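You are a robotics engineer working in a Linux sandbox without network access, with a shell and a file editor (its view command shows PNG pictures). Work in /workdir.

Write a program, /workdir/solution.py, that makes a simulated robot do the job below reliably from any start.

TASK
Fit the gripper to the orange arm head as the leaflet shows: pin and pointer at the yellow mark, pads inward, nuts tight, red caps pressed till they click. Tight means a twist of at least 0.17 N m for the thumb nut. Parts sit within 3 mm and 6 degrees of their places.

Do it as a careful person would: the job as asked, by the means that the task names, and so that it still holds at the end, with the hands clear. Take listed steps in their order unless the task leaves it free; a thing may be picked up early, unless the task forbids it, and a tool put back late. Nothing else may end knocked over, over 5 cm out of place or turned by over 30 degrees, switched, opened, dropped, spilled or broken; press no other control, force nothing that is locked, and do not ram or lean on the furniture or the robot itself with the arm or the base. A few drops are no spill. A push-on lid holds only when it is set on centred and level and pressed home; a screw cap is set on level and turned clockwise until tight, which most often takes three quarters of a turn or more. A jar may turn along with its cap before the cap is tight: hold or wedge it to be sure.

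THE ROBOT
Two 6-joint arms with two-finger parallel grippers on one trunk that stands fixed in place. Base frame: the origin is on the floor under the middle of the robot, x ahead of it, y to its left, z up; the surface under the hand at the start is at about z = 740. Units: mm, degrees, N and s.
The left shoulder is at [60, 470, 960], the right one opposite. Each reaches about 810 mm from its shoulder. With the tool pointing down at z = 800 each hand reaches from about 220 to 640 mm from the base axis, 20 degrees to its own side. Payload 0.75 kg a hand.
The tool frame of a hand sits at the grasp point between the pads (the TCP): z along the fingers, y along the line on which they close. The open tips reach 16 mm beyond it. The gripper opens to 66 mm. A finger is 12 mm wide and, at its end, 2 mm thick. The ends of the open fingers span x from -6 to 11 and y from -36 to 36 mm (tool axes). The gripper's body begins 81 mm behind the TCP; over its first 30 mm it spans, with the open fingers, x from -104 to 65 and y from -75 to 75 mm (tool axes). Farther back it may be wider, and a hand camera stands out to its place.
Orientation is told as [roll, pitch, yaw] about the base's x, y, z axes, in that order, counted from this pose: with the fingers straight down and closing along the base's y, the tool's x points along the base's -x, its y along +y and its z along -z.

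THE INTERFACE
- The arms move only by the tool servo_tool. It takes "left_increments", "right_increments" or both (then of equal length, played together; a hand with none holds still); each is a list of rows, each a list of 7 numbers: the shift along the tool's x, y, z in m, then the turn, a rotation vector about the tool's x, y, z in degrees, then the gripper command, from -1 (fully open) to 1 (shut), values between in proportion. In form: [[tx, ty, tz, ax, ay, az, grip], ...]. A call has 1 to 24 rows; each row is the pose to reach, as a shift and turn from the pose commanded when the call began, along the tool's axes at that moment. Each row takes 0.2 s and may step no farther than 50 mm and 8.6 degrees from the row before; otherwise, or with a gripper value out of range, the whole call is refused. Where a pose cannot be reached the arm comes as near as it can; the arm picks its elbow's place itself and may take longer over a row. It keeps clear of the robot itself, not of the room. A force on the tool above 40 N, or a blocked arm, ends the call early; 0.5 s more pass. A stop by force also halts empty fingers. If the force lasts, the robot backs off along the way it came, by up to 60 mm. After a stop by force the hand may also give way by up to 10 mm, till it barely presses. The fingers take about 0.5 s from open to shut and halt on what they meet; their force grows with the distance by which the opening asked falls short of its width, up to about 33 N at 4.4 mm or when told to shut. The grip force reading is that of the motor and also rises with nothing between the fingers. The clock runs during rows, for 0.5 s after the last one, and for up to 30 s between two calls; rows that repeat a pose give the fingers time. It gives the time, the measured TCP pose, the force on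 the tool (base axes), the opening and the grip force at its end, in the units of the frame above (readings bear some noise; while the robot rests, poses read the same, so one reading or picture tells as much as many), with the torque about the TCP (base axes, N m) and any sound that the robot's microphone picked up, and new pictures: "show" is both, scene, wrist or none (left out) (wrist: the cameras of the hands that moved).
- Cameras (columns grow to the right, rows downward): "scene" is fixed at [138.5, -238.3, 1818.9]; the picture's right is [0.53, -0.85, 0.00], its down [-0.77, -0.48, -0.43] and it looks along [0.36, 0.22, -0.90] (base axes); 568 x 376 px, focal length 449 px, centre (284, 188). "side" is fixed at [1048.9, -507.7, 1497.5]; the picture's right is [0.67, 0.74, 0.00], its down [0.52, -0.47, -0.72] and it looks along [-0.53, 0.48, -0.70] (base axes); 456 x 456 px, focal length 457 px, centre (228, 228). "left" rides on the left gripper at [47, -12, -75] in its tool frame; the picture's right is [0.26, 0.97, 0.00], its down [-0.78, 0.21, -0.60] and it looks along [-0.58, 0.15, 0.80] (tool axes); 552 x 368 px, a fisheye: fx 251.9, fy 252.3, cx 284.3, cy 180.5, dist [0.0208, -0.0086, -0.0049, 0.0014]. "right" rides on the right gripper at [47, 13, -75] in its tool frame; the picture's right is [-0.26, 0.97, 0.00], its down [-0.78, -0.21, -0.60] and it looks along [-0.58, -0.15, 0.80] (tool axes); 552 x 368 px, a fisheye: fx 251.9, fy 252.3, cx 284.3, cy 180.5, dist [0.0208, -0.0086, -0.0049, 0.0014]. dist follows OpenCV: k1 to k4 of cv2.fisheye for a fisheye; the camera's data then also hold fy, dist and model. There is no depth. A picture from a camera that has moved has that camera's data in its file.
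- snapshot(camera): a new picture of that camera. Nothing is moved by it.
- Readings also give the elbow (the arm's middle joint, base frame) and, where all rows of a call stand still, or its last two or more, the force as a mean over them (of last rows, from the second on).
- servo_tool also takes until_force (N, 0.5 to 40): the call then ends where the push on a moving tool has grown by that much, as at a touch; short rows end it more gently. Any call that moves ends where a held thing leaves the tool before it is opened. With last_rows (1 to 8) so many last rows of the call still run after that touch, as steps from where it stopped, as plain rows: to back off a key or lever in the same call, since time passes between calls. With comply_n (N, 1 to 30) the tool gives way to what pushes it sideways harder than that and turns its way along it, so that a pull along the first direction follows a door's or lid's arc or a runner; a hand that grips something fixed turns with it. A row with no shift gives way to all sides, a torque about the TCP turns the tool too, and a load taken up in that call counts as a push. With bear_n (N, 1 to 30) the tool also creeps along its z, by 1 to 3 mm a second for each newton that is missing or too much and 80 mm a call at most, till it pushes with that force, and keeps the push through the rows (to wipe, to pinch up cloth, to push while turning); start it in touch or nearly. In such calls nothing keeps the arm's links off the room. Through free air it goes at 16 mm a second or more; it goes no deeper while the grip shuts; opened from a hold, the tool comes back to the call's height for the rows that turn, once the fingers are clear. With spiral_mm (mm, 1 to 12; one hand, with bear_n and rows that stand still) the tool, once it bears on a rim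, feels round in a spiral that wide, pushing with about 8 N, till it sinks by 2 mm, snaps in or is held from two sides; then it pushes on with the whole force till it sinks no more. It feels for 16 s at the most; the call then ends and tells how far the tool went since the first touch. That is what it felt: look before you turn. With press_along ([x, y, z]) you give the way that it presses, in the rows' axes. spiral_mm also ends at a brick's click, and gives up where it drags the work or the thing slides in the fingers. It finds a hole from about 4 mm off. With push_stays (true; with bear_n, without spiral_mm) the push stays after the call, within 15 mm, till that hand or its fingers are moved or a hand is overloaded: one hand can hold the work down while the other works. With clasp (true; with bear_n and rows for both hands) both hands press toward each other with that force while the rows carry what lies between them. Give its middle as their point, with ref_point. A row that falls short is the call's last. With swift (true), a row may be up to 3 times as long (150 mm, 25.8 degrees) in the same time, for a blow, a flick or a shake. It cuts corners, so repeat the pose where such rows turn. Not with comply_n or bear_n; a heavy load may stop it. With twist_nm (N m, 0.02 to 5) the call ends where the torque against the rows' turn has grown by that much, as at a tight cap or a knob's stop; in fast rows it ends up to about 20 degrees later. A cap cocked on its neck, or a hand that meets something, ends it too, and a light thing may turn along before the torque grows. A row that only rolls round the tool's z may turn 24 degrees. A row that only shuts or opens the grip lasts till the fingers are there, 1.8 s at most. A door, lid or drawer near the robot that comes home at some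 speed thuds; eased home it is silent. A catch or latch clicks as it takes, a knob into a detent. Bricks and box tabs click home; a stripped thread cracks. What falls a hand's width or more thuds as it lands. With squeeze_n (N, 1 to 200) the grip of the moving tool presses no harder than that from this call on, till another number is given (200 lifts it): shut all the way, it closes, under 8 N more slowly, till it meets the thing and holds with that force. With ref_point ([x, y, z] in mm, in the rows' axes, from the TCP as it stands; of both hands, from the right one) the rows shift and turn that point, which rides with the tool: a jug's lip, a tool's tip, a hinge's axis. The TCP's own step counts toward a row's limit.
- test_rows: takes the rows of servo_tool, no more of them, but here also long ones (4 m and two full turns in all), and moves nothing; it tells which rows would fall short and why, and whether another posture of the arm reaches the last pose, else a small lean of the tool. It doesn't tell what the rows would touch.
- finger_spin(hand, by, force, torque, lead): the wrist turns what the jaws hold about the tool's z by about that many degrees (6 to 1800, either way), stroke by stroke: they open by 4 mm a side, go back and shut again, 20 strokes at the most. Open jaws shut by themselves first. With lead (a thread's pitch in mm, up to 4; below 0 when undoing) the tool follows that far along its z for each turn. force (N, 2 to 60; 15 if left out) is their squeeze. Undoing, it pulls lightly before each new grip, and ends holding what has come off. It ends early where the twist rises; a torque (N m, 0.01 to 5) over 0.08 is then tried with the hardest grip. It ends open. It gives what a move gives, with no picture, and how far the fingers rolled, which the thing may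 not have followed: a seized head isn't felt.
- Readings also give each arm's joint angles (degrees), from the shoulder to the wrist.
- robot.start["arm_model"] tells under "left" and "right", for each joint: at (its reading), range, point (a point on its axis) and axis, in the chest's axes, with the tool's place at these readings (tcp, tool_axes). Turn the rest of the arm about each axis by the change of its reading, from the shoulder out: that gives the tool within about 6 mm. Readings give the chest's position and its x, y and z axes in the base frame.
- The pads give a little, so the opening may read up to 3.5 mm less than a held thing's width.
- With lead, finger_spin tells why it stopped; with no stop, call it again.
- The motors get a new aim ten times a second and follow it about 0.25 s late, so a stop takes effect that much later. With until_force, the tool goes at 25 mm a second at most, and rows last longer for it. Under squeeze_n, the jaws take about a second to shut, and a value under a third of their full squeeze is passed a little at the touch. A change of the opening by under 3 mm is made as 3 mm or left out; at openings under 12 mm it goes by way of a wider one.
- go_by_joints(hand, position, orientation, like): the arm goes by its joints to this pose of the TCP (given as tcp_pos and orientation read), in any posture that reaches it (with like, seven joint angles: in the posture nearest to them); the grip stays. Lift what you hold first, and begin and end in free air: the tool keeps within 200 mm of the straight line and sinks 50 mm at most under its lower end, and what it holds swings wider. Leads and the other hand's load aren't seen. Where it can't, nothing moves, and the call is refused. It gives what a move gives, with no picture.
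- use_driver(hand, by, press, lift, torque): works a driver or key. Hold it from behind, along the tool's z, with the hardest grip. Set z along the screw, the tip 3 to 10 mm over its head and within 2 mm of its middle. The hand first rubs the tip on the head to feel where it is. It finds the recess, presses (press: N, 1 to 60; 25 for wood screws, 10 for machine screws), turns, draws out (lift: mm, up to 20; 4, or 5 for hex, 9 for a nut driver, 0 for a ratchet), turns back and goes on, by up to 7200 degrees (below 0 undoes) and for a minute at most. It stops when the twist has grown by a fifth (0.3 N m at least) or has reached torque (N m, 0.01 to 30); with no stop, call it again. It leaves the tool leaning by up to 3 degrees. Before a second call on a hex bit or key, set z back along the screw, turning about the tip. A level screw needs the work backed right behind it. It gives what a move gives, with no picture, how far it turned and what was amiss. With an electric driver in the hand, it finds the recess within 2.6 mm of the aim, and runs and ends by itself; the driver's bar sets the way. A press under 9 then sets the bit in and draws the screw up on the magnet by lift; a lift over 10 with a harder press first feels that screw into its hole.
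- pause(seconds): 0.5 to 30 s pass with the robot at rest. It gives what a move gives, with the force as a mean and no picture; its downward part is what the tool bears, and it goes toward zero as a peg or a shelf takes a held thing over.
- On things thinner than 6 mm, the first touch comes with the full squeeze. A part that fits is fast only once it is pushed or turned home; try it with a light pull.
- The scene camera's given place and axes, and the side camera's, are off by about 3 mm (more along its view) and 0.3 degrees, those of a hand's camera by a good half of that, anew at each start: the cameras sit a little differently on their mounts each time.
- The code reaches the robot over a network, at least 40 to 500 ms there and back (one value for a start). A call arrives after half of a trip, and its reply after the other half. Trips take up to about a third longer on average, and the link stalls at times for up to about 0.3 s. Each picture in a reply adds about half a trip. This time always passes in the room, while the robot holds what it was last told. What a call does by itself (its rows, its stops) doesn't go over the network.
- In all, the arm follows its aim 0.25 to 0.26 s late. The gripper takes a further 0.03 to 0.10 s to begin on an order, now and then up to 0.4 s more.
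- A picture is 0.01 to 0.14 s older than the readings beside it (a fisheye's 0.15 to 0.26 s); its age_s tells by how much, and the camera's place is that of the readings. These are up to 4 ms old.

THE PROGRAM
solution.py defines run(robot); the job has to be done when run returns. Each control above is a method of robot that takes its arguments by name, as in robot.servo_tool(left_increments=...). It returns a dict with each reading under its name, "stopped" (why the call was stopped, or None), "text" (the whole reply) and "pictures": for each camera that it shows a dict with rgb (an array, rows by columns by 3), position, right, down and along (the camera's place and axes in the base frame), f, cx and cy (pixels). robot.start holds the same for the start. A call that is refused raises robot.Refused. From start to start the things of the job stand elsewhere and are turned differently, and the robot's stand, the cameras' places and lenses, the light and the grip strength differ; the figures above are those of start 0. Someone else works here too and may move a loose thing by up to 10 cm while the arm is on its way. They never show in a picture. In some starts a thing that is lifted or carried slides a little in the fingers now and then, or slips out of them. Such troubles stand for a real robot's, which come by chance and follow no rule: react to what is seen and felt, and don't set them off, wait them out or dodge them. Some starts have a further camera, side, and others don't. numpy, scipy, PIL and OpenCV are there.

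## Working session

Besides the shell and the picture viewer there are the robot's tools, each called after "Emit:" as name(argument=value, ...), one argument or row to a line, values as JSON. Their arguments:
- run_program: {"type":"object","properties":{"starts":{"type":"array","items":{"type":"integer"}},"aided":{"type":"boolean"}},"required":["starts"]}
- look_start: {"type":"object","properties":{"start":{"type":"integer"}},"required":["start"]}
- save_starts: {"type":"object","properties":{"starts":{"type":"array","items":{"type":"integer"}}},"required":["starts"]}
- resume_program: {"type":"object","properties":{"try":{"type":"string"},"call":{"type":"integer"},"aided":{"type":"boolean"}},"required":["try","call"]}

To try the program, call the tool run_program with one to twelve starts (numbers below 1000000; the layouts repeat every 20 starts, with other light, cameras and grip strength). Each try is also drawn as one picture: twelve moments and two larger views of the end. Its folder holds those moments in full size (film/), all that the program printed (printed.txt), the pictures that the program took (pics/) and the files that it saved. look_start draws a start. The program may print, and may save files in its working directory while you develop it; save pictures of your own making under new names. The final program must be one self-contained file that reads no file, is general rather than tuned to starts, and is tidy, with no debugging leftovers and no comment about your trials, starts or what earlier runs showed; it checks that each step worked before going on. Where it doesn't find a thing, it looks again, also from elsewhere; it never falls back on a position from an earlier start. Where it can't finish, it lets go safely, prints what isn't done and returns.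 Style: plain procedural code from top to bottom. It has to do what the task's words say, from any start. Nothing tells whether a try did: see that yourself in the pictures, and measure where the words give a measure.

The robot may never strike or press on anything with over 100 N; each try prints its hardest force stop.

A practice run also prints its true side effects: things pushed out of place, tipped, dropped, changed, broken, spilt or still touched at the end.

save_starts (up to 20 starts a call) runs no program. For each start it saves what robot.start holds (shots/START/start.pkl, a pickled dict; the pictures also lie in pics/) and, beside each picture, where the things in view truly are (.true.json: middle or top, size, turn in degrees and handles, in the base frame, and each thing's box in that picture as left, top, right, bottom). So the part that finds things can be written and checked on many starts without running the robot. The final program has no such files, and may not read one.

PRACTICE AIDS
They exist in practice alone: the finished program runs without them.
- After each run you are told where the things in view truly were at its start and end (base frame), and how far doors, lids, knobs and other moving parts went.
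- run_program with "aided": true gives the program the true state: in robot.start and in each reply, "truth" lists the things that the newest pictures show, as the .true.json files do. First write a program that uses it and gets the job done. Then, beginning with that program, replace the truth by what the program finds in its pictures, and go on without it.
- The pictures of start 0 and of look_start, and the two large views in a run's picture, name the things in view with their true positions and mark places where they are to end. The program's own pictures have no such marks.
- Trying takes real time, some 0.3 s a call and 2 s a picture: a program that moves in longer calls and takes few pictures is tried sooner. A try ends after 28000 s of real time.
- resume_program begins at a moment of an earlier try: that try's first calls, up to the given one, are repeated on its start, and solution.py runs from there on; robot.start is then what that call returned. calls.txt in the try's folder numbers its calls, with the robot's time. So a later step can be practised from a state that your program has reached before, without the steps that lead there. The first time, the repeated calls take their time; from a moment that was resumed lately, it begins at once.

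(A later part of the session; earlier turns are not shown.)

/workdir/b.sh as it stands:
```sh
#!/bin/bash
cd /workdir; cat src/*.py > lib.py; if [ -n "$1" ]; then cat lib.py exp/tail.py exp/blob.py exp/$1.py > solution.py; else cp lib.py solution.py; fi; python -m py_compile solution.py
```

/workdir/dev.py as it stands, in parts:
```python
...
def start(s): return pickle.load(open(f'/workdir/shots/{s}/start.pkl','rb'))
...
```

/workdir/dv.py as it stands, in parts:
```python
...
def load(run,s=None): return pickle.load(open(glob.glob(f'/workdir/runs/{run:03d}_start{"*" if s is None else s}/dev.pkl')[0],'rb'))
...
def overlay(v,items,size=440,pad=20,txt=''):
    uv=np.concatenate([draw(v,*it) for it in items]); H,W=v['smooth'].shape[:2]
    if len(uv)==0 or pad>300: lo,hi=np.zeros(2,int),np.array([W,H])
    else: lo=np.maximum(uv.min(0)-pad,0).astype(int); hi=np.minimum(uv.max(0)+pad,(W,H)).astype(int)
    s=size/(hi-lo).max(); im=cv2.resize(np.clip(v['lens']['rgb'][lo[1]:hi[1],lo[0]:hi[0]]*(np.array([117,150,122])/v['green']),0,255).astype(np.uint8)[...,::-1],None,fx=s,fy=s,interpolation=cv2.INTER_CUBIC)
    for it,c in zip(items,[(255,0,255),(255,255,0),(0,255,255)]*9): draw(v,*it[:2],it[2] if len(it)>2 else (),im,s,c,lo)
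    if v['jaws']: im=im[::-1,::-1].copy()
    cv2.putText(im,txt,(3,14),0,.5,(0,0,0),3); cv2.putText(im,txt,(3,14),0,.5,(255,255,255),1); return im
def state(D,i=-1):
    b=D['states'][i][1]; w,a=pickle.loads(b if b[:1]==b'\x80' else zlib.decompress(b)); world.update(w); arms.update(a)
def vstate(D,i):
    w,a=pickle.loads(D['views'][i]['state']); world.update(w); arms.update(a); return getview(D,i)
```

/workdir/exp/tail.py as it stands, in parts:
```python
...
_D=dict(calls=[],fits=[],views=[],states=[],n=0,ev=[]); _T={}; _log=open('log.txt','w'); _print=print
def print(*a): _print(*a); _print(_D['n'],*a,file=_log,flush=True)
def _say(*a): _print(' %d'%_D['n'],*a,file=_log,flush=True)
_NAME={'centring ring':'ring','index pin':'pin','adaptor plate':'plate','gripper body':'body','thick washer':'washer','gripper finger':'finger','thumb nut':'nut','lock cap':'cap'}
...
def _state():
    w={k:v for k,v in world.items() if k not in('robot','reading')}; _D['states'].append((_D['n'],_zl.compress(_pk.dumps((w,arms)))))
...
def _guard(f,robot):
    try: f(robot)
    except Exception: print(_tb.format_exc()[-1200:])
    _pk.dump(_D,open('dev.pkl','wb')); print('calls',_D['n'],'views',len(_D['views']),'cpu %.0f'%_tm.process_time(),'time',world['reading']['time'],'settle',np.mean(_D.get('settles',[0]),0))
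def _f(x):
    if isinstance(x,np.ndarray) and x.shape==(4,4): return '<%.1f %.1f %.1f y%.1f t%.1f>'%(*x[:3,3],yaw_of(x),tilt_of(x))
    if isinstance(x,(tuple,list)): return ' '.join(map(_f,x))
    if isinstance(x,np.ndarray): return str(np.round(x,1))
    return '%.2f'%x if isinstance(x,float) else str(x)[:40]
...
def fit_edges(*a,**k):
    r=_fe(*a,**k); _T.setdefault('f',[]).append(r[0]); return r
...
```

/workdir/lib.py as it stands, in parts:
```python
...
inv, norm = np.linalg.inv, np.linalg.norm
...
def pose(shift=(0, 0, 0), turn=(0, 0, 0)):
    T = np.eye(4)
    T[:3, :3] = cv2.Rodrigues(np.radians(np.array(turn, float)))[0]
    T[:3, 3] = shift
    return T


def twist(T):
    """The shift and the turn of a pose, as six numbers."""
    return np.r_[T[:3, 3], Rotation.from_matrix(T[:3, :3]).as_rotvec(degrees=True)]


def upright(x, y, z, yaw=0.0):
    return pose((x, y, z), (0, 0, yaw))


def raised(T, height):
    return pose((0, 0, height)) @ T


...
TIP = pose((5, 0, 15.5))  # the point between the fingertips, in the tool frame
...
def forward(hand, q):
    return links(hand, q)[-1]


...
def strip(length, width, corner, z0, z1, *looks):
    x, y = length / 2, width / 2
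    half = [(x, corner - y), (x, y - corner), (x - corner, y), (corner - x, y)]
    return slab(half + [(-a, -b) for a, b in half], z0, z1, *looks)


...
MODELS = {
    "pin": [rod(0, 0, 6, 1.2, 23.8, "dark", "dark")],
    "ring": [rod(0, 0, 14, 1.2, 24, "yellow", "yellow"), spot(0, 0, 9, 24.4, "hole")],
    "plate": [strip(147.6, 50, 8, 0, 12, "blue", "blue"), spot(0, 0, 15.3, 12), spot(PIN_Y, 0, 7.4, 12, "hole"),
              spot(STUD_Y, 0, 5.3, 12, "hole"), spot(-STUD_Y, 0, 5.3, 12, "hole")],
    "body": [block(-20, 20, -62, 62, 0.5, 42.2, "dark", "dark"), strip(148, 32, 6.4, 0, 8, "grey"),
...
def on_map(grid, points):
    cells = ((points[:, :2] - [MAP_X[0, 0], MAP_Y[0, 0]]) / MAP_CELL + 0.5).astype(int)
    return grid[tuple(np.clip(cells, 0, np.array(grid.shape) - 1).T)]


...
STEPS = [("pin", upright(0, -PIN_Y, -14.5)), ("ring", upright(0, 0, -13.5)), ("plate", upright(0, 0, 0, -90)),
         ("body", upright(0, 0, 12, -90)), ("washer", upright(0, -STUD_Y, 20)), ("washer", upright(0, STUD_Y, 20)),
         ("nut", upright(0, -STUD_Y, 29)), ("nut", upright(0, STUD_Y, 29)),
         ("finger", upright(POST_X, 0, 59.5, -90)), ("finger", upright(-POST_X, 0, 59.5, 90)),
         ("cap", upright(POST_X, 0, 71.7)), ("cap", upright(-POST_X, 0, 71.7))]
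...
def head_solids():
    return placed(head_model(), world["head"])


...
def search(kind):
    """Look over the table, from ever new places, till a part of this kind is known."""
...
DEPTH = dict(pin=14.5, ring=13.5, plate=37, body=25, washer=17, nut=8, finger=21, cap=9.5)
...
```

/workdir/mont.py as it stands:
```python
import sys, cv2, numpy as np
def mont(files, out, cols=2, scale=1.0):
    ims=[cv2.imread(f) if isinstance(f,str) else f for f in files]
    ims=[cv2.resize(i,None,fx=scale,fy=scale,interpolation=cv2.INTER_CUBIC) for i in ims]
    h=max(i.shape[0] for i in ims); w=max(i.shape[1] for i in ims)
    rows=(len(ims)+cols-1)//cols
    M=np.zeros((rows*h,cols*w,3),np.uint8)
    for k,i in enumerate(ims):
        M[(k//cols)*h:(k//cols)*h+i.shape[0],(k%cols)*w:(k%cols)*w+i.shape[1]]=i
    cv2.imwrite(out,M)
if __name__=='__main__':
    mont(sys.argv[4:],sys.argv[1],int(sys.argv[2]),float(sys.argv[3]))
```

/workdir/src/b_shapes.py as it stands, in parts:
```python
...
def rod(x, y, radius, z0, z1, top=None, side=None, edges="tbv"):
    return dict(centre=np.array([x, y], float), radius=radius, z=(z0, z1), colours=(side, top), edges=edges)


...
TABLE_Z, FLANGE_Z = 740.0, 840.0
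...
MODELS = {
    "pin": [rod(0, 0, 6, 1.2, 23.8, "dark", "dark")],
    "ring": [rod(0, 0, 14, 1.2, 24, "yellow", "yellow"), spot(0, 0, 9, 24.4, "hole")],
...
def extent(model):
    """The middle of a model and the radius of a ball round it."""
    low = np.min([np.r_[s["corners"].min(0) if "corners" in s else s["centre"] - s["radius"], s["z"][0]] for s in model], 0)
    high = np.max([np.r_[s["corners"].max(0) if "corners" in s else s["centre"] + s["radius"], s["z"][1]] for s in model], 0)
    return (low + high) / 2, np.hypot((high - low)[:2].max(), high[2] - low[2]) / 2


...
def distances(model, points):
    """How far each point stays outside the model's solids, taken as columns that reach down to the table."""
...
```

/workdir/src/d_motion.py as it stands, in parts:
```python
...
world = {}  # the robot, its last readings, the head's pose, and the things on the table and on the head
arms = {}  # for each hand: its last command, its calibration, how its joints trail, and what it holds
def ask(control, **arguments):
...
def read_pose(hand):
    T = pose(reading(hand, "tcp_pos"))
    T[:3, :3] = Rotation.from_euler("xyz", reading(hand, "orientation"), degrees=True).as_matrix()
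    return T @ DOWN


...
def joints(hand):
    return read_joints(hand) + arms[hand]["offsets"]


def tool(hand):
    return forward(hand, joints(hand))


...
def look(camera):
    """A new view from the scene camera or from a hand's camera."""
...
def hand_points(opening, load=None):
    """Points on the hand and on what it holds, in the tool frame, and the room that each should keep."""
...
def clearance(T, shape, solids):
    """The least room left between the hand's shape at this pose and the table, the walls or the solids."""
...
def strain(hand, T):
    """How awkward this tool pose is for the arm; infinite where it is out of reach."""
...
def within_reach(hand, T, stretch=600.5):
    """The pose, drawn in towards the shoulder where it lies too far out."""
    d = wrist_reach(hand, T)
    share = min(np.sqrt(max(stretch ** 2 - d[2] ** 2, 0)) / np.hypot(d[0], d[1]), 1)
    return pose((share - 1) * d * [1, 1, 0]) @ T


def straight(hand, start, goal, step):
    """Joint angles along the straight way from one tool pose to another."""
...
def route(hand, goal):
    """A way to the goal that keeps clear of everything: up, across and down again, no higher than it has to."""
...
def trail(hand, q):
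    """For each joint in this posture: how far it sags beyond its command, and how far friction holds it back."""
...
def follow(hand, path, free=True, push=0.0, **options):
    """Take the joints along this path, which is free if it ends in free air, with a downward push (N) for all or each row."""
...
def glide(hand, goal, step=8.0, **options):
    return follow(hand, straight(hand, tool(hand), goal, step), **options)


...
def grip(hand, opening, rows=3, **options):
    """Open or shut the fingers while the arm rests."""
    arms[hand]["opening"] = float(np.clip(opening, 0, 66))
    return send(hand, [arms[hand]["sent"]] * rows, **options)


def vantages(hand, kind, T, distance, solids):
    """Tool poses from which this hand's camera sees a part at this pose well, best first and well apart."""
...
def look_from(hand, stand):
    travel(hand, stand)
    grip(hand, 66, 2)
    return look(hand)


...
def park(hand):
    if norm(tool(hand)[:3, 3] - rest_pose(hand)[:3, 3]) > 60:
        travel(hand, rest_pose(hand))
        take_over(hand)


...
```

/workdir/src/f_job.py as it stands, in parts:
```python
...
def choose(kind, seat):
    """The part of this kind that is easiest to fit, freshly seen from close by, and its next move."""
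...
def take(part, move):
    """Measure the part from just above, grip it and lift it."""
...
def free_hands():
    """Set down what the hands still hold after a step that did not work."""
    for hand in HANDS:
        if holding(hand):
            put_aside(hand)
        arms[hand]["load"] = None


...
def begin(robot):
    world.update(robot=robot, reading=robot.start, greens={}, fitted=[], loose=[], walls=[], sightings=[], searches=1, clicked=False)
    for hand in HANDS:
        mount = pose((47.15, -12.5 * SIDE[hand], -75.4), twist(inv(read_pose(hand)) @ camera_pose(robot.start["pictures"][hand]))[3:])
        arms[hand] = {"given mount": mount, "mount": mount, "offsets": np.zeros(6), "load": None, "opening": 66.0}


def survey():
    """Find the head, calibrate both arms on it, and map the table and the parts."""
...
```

```bash
cd /workdir && for f in runs/02[02]*/log.txt; do echo $f; grep "load v" $f | awk '{ if ($0 ~ /tight/) print }' | python3 -c "
import sys,re
for l in sys.stdin:
    m=re.search(r'tight ([\d.]+) wide ([\d.]+)',l)
    if float(m[2])>float(m[1])+0.14: print('   ',l.strip()[:150])
"; done; python3 -c "
import json
t=json.load(open('/workdir/shots/18/pics/000_scene.true.json')) if False else None
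"; ls shots/18 shots/18/pics
```

```text
runs/020_start40/log.txt
    156 load v39 f0.95 (tight 0.56 wide 0.95) [-0.3  0.  -0.1 -0.3 -4.2 -0.1] w49.4 t0.7 TRUE 491 20 846 y-90 t0
    278 load v63 f0.78 (tight 0.59 wide 0.78) [-0.2  2.2  1.   0.1 -3.9  0. ] w20.4 t3.6 TRUE 402 -391 774 y148 t0
runs/020_start41/log.txt
    139 load v33 f0.94 (tight 0.58 wide 0.94) [ 0.6 -0.   0.8  0.6 -2.7 -0.5] w49.6 t0.6 TRUE 490 20 846 y-91 t0
    192 load v43 f0.49 (tight 0.34 wide 0.49) [ 0.6 -0.2 -0.8  1.8  1.6 -0.5] w41.8 t2.2 TRUE 490 13 887 y-90 t0
runs/020_start42/log.txt
runs/020_start43/log.txt
    73 load v20 f0.82 (tight 0.67 wide 0.82) [ 0.9 -0.5 -1.6  0.3  1.2 -0.1] w10.6 t1.0 TRUE 440 34 863 y148 t0
    145 load v33 f0.91 (tight 0.30 wide 0.91) [ 0.3 -0.  -0.4  0.3  3.8  0.2] w49.6 t0.5 TRUE 441 70 846 y-90 t0
    167 load v38 f0.79 (tight 0.32 wide 0.79) [ 0.7 -0.2  4.9  0.3 -0.5  0.1] w41.6 t0.5 TRUE 440 63 914 y-90 t1
runs/020_start44/log.txt
runs/020_start47/log.txt
    145 load v33 f0.93 (tight 0.60 wide 0.93) [-0.2  0.  -0.1  0.1 -2.7 -0.3] w49.6 t0.1 TRUE 491 -30 846 y-90 t0
    223 load v49 f0.82 (tight 0.63 wide 0.82) [ -4.4  -0.1   2.3   0.1 -20.8   0. ] w20.6 t20.7 TRUE 389 -395 774 y-7 t0
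    629 load v79 f0.93 (tight 0.64 wide 0.93) [ 1.1  0.3 -2.2  0.2 -4.4 -0.9] w12.0 t4.0 TRUE 524 -28 928 y-94 t3
    696 load v93 f0.78 (tight 0.63 wide 0.78) [-0.2  0.  -1.2 -0.1 -1.5  0.3] w16.9 t2.0 TRUE 535 -74 866 y-169 t0
runs/020_start50/log.txt
    143 load v33 f0.94 (tight 0.69 wide 0.94) [ 0.3 -0.  -1.2  0.7 -1.4 -1.8] w49.8 t0.2 TRUE 490 21 846 y-90 t0
runs/020_start51/log.txt
    156 load v39 f0.92 (tight 0.58 wide 0.92) [ 0.2 -0.  -0.5  0.1  2.4 -0. ] w49.7 t0.2 TRUE 490 120 846 y-90 t0
    203 load v49 f0.88 (tight 0.61 wide 0.88) [-3.   0.7  4.1 -0.  -0.6  0. ] w20.2 t0.7 TRUE 423 -152 773 y-135 t1
    232 load v56 f0.84 (tight 0.69 wide 0.84) [-1.   0.1  0.9 -0.1 -4.  -0. ] w20.5 t4.3 TRUE 327 3 765 y166 t0
    767 load v112 f1.00 (tight 0.44 wide 1.00) [ -1.1  -0.1  -3.6  -0.1 -14.8   0.1] w16.9 t14.7 TRUE 450 116 945 y-72 t15
    787 load v116 f0.99 (tight 0.42 wide 0.99) [-2.1  1.7 -0.8 -0.   0.4 -0.1] w16.9 t0.6 TRUE 444 79 871 y-57 t0
runs/020_start52/log.txt
runs/020_start53/log.txt
    89 load v21 f0.97 (tight 0.68 wide 0.97) [-0.2 -0.2  2.  -0.2  6.6 -0.1] w10.5 t6.4 TRUE 541 -69 854 y155 t7
    108 load v23 f0.94 (tight 0.63 wide 0.94) [ 1.4 -0.7 -2.8  0.3  6.2  0.1] w10.5 t6.0 TRUE 541 -66 869 y157 t1
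    152 load v29 f0.91 (tight 0.76 wide 0.91) [ 0.7 -0.5  0.7  0.6 10.2  0.4] w10.4 t10.6 TRUE 542 -66 863 y-178 t1
runs/020_start57/log.txt
runs/020_start58/log.txt
    178 load v40 f0.80 (tight 0.37 wide 0.80) [ 0.2  0.  -1.3 -0.6  2.8  0.2] w49.3 t0.1 TRUE 540 -80 846 y-90 t0
runs/022_start80/log.txt
    71 load v19 f0.96 (tight 0.76 wide 0.96) [-2.4  1.   2.9 -0.2  6.6  0.1] w10.6 t6.3 TRUE 350 79 784 y15 t0
    254 load v50 f0.72 (tight 0.49 wide 0.72) [-0.9  0.3  3.   0.1  0.2 -0. ] w20.5 t0.3 TRUE 403 -393 773 y147 t0
    622 load v91 f0.98 (tight 0.54 wide 0.98) [-1.1  0.1  4.1 -0.   0.2 -0. ] w16.8 t0.3 TRUE 460 -389 779 y-168 t0
    656 load v96 f0.85 (tight 0.64 wide 0.85) [-0.9  1.   2.9  0.  -1.3  0.1] w17.2 t1.6 TRUE 446 -21 867 y-17 t0
    687 load v101 f1.00 (tight 0.67 wide 1.00) [-1.1  0.2  4.2 -0.3 -0.1  0.2] w16.8 t0.4 TRUE 568 -275 777 y132 t1
runs/022_start81/log.txt
    264 load v55 f0.85 (tight 0.68 wide 0.85) [ 0.2  0.3  3.3 -0.5  1.4  0.2] w22.8 t0.9 TRUE 490 -38 896 y-136 t1
    613 load v84 f0.96 (tight 0.66 wide 0.96) [-1.7  0.6  3.5  0.1  0.6 -0. ] w16.5 t0.6 TRUE 675 -174 774 y-147 t0
    636 load v88 f0.90 (tight 0.69 wide 0.90) [-1.1  0.9  2.4  0.1 -1.2  0.2] w16.8 t0.9 TRUE 445 -23 868 y-116 t0
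runs/022_start82/log.txt
    70 load v19 f0.90 (tight 0.73 wide 0.90) [-1.3  1.2  1.4 -0.2  6.1  0.1] w10.5 t5.8 TRUE 379 186 780 y-113 t0
    592 load v92 f0.73 (tight 0.40 wide 0.73) [ 3.7 -0.3  4.5  0.4  1.8  0.3] w12.0 t2.0 TRUE 525 20 949 y-90 t2
    631 load v99 f0.76 (tight 0.29 wide 0.76) [ 6.4  0.1  4.7 -0.   0.3 -0.1] w12.0 t0.8 TRUE 455 18 947 y90 t0
    680 load v107 f0.89 (tight 0.50 wide 0.89) [-1.6  0.7  5.7  0.1 -1.4 -0.1] w17.0 t1.4 TRUE 447 -18 867 y-75 t1
runs/022_start83/log.txt
runs/022_start84/log.txt
    197 load v43 f0.40 (tight 0.21 wide 0.40) [ 5.3  1.4  5.5 -1.8  2.1  1. ] w41.7 t3.0 TRUE 490 14 906 y-90 t0
    199 load v44 f0.75 (tight 0.45 wide 0.75) [ 1.2 -1.2  4.4  2.  -1.8 -1.1] w41.7 t2.2 TRUE 493 12 918 y-90 t2
runs/022_start86/log.txt
    72 load v19 f0.88 (tight 0.67 wide 0.88) [-1.2  0.4  0.9 -0.1  6.3  0.1] w10.6 t6.1 TRUE 335 67 781 y173 t1
runs/022_start87/log.txt
    72 load v19 f0.79 (tight 0.53 wide 0.79) [-1.9  1.1  2.  -0.2  3.6  0. ] w10.3 t3.5 TRUE 329 249 781 y-57 t1
runs/022_start88/log.txt
    144 load v31 f0.87 (tight 0.46 wide 0.87) [ 0.2 -0.  -0.4  0.1  2.3  0.2] w49.5 t1.4 TRUE 490 19 892 y-90 t1
    666 load v91 f0.84 (tight 0.55 wide 0.84) [-1.1  0.7  3.8  0.1  1.2  0.1] w16.8 t2.5 TRUE 447 -17 855 y49 t1
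    670 load v92 f1.00 (tight 0.59 wide 1.00) [-1.   0.2  1.1  0.  -2.9  0. ] w17.2 t4.8 TRUE 446 63 882 y17 t4
runs/022_start89/log.txt
    70 load v19 f0.96 (tight 0.80 wide 0.96) [-1.6  0.8  1.3 -0.1  6.2  0. ] w10.3 t6.3 TRUE 325 112 784 y87 t0
    604 load v82 f0.80 (tight 0.46 wide 0.80) [ 2.4  0.1  4.4 -0.2  1.4  0.1] w22.9 t0.7 TRUE 526 20 949 y-90 t2
    685 load v95 f0.83 (tight 0.52 wide 0.83) [-3.1  1.   1.2  0.1 -1.1 -0.1] w16.9 t1.2 TRUE 442 -23 866 y-43 t0
runs/022_start90/log.txt
    665 load v93 f0.99 (tight 0.82 wide 0.99) [-0.9  0.3  1.5  0.3 -2.6 -0.2] w17.2 t2.3 TRUE 530 -179 777 y51 t0
    723 load v102 f0.98 (tight 0.67 wide 0.98) [-1.4  0.   3.5  0.1 -0.4 -0.1] w17.2 t0.8 TRUE 443 -191 777 y-30 t0
runs/022_start93/log.txt
    78 load v20 f1.00 (tight 0.77 wide 1.00) [-0.6 -0.4  2.4  0.3 11.4  0.2] w10.4 t11.5 TRUE 544 -64 861 y161 t2
runs/022_start98/log.txt
shots/18:
pics
start.pkl

shots/18/pics:
000_left.json
000_left.png
000_left.true.json
000_right.json
000_right.png
000_right.true.json
000_scene.json
000_scene.png
000_scene.true.json
000_side.json
000_side.png
000_side.true.json
```

```bash
cd /workdir && cat > q1.py <<'EOF'
from dv import *
ims=[]
for a in sys.argv[1:]:
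    run,s,i=map(int,a.split(':')); D=load(run,s); state(D); v=vstate(D,i); hand=v['cam']; L=arms[hand]['load']; M=MODELS[L['kind']]
    T0=v['tool']@L['pose']; tip=v['tool']@TIP
    f1,T1,_=fit_edges(v,M,T0,(1,1,1,.2,.2,.3),(4,3,2,1.5,1,1),pivot=tip)
    slides = [(0, 0, 0), (0, 4, 0), (0, 8, 0), (0, -4, 0), (-4, 0, 0), (4, 0, 0), (4, 4, 0), (0, 0, 10), (0, 0, -10)]
    f2,T2=max([fit_edges(v, M, tip @ pose((x, 0, z), (0, turn, 0)) @ inv(tip) @ T0, (3, 1, 3, 1, 6, 1), (5, 3, 2, 1.5, 1), pivot=tip)[:2] for x, z, turn in slides],key=lambda f:f[0])
    ims.append(overlay(v,[(M,T1),(M,T2)],460,25,'%s lean %d %.2f %.2f'%(a,L['lean'],f1,f2)))
ims=[cv2.copyMakeBorder(im,0,460-im.shape[0],0,460-im.shape[1],0) for im in ims]; ims+=[ims[0]*0]*(-len(ims)%3)
cv2.imwrite('view/a.png',np.vstack([np.hstack(ims[i:i+3]) for i in range(0,len(ims),3)]))
EOF
python q1.py 22:80:19 22:82:19 22:86:19 22:89:19 22:93:20 22:98:19
```

```text
(no output)
```

View /workdir/view/a.png

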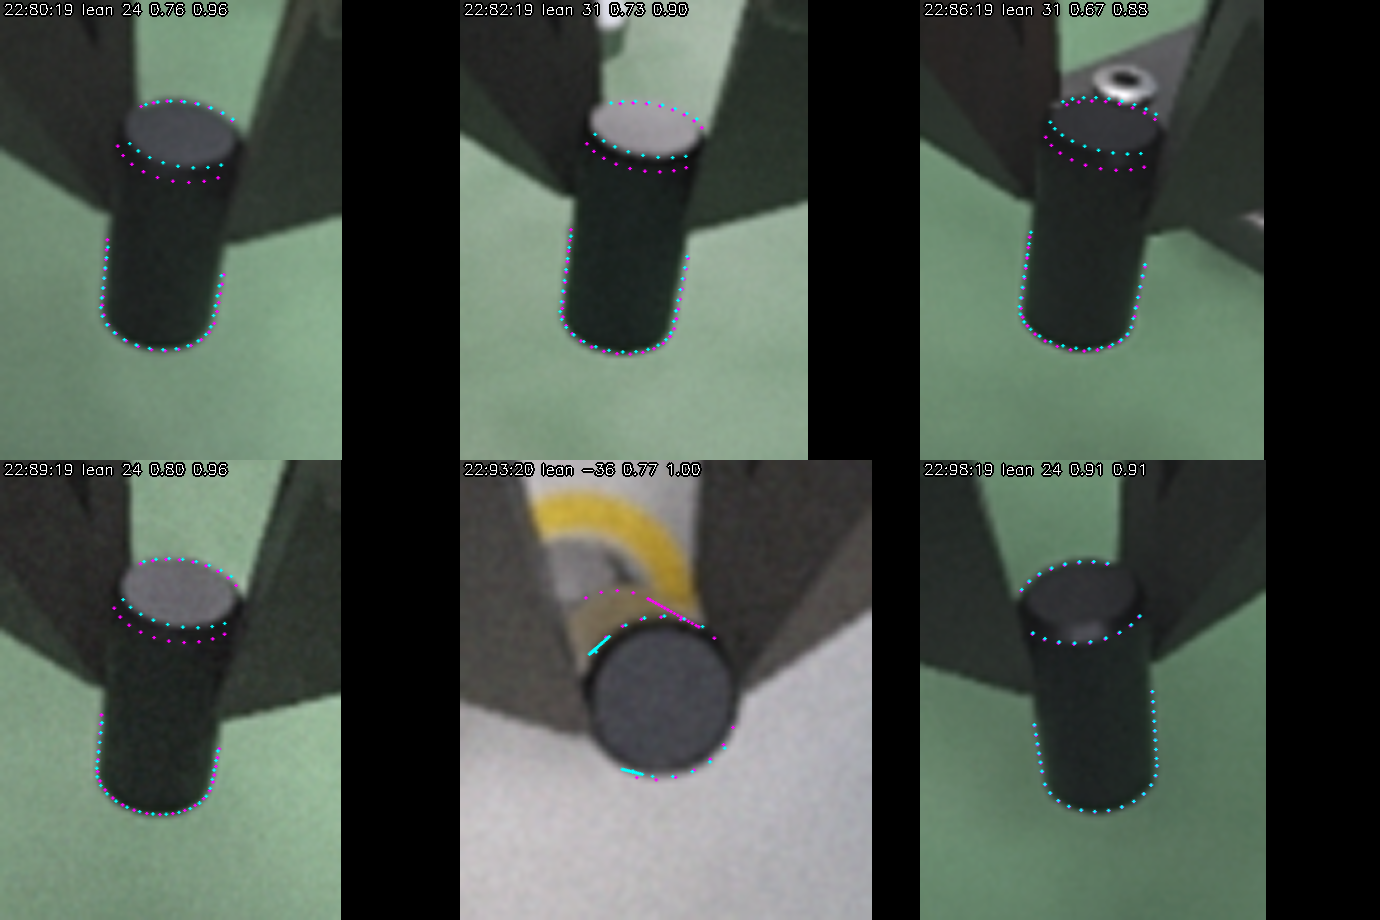

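```bash
cd /workdir && python3 -c "
import json
t=json.load(open('shots/18/pics/000_scene.true.json'))
print(json.dumps(t)[:2500])
"
cat > exp/t12.py <<'EOF'

# ---- drop experiment
_junk=[]; _obs=obstacles
def obstacles(but=None): return _obs(but)+_junk
def _drop(hand,path,cut):
    load=arms[hand]['load']
    if cut>0:
        r=follow(hand,path[:cut])
    rest=(path[cut:cut+4]+[path[-1]]*4)[:4]
    poses=[forward(hand,q-arms[hand]['offsets']-trail(hand,q)[0]) for q in rest]
    arm=arms[hand]
    rows=[[*(twist(inv(arm['sent'])@T)*[1e-3,1e-3,1e-3,1,1,1]).tolist(),1 if i<1 else 1-min(load['width']+5,66)/33] for i,T in enumerate(poses)]
    r=ask('servo_tool',**{hand+'_increments':rows}); arm['sent']=read_pose(hand) if r['stopped'] else poses[-1]
    at=forward(hand,rest[1])@load['pose']; arm['load']=None; arm['opening']=min(load['width']+5,66)
    return at
def _one(kind,seat,rng):
    part,move=choose(kind,seat); hand=move['hand']; take(part,move); load=arms[hand]['load']
    mode='A' if rng.random()<0.55 else 'B'
    if mode=='A':
        place=move['end']@inv(move['grasp']['tool'])
        path=route(hand,raised(place,20 if move['spot'] is not None else DEPTH[kind]+15)@inv(load['pose'])); cut=int(rng.integers(0,len(path)))
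    else:
        shape=hand_points(load['width'],load); best=None
        for a in rng.permutation(12):
            T=pose((96*np.cos(a*.52),96*np.sin(a*.52),rng.uniform(0,25)))@tool(hand)
            if np.isfinite(strain(hand,T)) and on_map(world['table'],T[None,:3,3])[0]>70:
                p=straight(hand,tool(hand),T,24)
                if min(clearance(forward(hand,q),shape,obstacles()) for q in p)>8: best=p; break
        path=best or [joints(hand)]*3; cut=1
    at=_drop(hand,path,cut); grip(hand,66,3); ids=[look(hand)['id']]
    under=upright(*at[:2,3],TABLE_Z if distances(head_solids(),np.array([[*at[:2,3],TABLE_Z+30]]))[0]>0 else FLANGE_Z)
    glide(hand,within_reach(hand,raised(tool(hand),50)),20)
    for stand in vantages(hand,'pin',under,150,obstacles())[:2]: ids.append(look_from(hand,stand)['id'])
    park(hand); ids.append(look('scene')['id'])
    ts=[t for c in _D['calls'][-9:] for t in c[2].get('truth') or [] if _NAME.get(t['name'])==kind]
    ts=[t for t in ts if not any(p['kind']==kind and norm(p['pose'][:2,3]-t['centre'][:2])<12 for p in world['loose']) and not any(norm(j['centre']-t['centre'][:2])<3 for j in _junk)]
    t=min(ts[::-1],key=lambda t:norm(np.array(t['centre'][:2])-at[:2,3]),default=None)
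    if t:
        c=np.array(t['centre'],float)
        for stand in vantages(hand,'pin',upright(*c[:2],c[2]-12),75+0.7*extent(MODELS[kind])[1],obstacles())[:1]: ids.append(look_from(hand,stand)['id'])
        _junk.append(rod(c[0],c[1],max(t['size'][:2])/2+2,TABLE_Z,t['foot_top_z'][1]))
    _D.setdefault('drops',[]).append(dict(kind=kind,mode=mode,at=at,ids=ids,truth=t,hand=hand,lean=load['lean']))
    _say('DROP',kind,mode,'lean',load['lean'],_f(at),'->',t and (t['centre'],t['yaw'],t['tilt'],t['foot_top_z']))
def _exp(robot):
    begin(robot); survey(); _state(); world['tried']=[]; world['detours']=0
    rng=np.random.default_rng(int(abs(robot.start['right_tcp_pos'][0])*1000+abs(robot.start['left_tcp_pos'][2])*10))
    _np=globals()['note_parts']
    def note(view):
        _np(view); world['loose']=[p for p in world['loose'] if not any(norm(j['centre']-p['pose'][:2,3])<22 for j in _junk)]
    globals()['note_parts']=note
    globals()['search']=lambda kind: None
    for i in [0,1,6,8,10,7,9,11,4,2,3]:
        kind,seat=STEPS[i]
        if not any(p['kind']==kind for p in world['loose']): continue
        try: free_hands(); _one(kind,seat,rng)
        except Exception as t: print('FAILED',kind,repr(t)[:150])
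def run(robot): _guard(_exp,robot)
EOF
python - <<'EOF'
import re
p='/workdir/src/b_shapes.py'; s=open(p).read()
s=s.replace('''"pin": [rod(0, 0, 6, 1.2, 23.8, "dark", "dark")],''','''"pin": [rod(0, 0, 6, 1.2, 23.8, "dark", "dark", "bv"), rod(0, 0, 5, 23.8, 25, "dark", "dark", "t")],''')
open(p,'w').write(s)
EOF
./b.sh t12; python q1.py 22:80:19 22:82:19 22:86:19 22:89:19 22:87:19 22:98:19
```

```text
{"time_s": 0.0, "things": [{"name": "centring ring", "centre": [399.0, -36.0, 752.0], "size": [28.0, 28.0, 25.0], "yaw": 119.0, "tilt": 0, "foot_top_z": [740.0, 765.0], "box": [265, 248, 276, 260]}, {"name": "index pin", "centre": [366.0, 91.0, 752.0], "size": [12.0, 12.0, 25.0], "yaw": -111.0, "tilt": 0, "foot_top_z": [740.0, 765.0]}, {"name": "adaptor plate", "centre": [453.0, 246.0, 746.0], "size": [148.0, 50.0, 12.0], "yaw": 127.0, "tilt": 0, "foot_top_z": [740.0, 752.0], "box": [137, 247, 181, 302]}, {"name": "gripper body", "centre": [651.0, 137.0, 774.0], "size": [160.0, 124.0, 69.0], "yaw": 19.0, "tilt": 0, "foot_top_z": [740.0, 809.0], "box": [155, 172, 203, 217]}, {"name": "thick washer", "centre": [425.0, -310.0, 744.0], "size": [22.0, 22.0, 9.0], "yaw": -38.0, "tilt": 0, "foot_top_z": [740.0, 749.0]}, {"name": "gripper finger", "centre": [682.0, -397.0, 767.0], "size": [24.0, 40.0, 55.0], "yaw": 8.0, "tilt": 0, "foot_top_z": [740.0, 795.0], "box": [342, 110, 360, 130]}, {"name": "thick washer", "centre": [594.0, -286.0, 744.0], "size": [22.0, 22.0, 9.0], "yaw": -147.0, "tilt": 0, "foot_top_z": [740.0, 749.0], "box": [324, 157, 332, 165]}, {"name": "gripper finger", "centre": [395.0, -254.0, 767.0], "size": [24.0, 40.0, 55.0], "yaw": 76.0, "tilt": 0, "foot_top_z": [740.0, 795.0], "box": [341, 214, 353, 235]}, {"name": "thumb nut", "centre": [472.0, -200.0, 752.0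], "size": [24.0, 24.0, 24.0], "yaw": -130.0, "tilt": 0, "foot_top_z": [740.0, 764.0], "box": [312, 202, 322, 212]}, {"name": "lock cap", "centre": [534.0, -324.0, 748.0], "size": [18.0, 18.0, 17.0], "yaw": -127.0, "tilt": 0, "foot_top_z": [740.0, 757.0], "box": [345, 170, 352, 178]}, {"name": "thumb nut", "centre": [618.0, -358.0, 752.0], "size": [24.0, 24.0, 24.0], "yaw": -54.0, "tilt": 0, "foot_top_z": [740.0, 764.0], "box": [343, 139, 352, 149]}, {"name": "lock cap", "centre": [556.0, -474.0, 748.0], "size": [18.0, 18.0, 17.0], "yaw": 12.0, "tilt": 0, "foot_top_z": [740.0, 757.0]}]}
```

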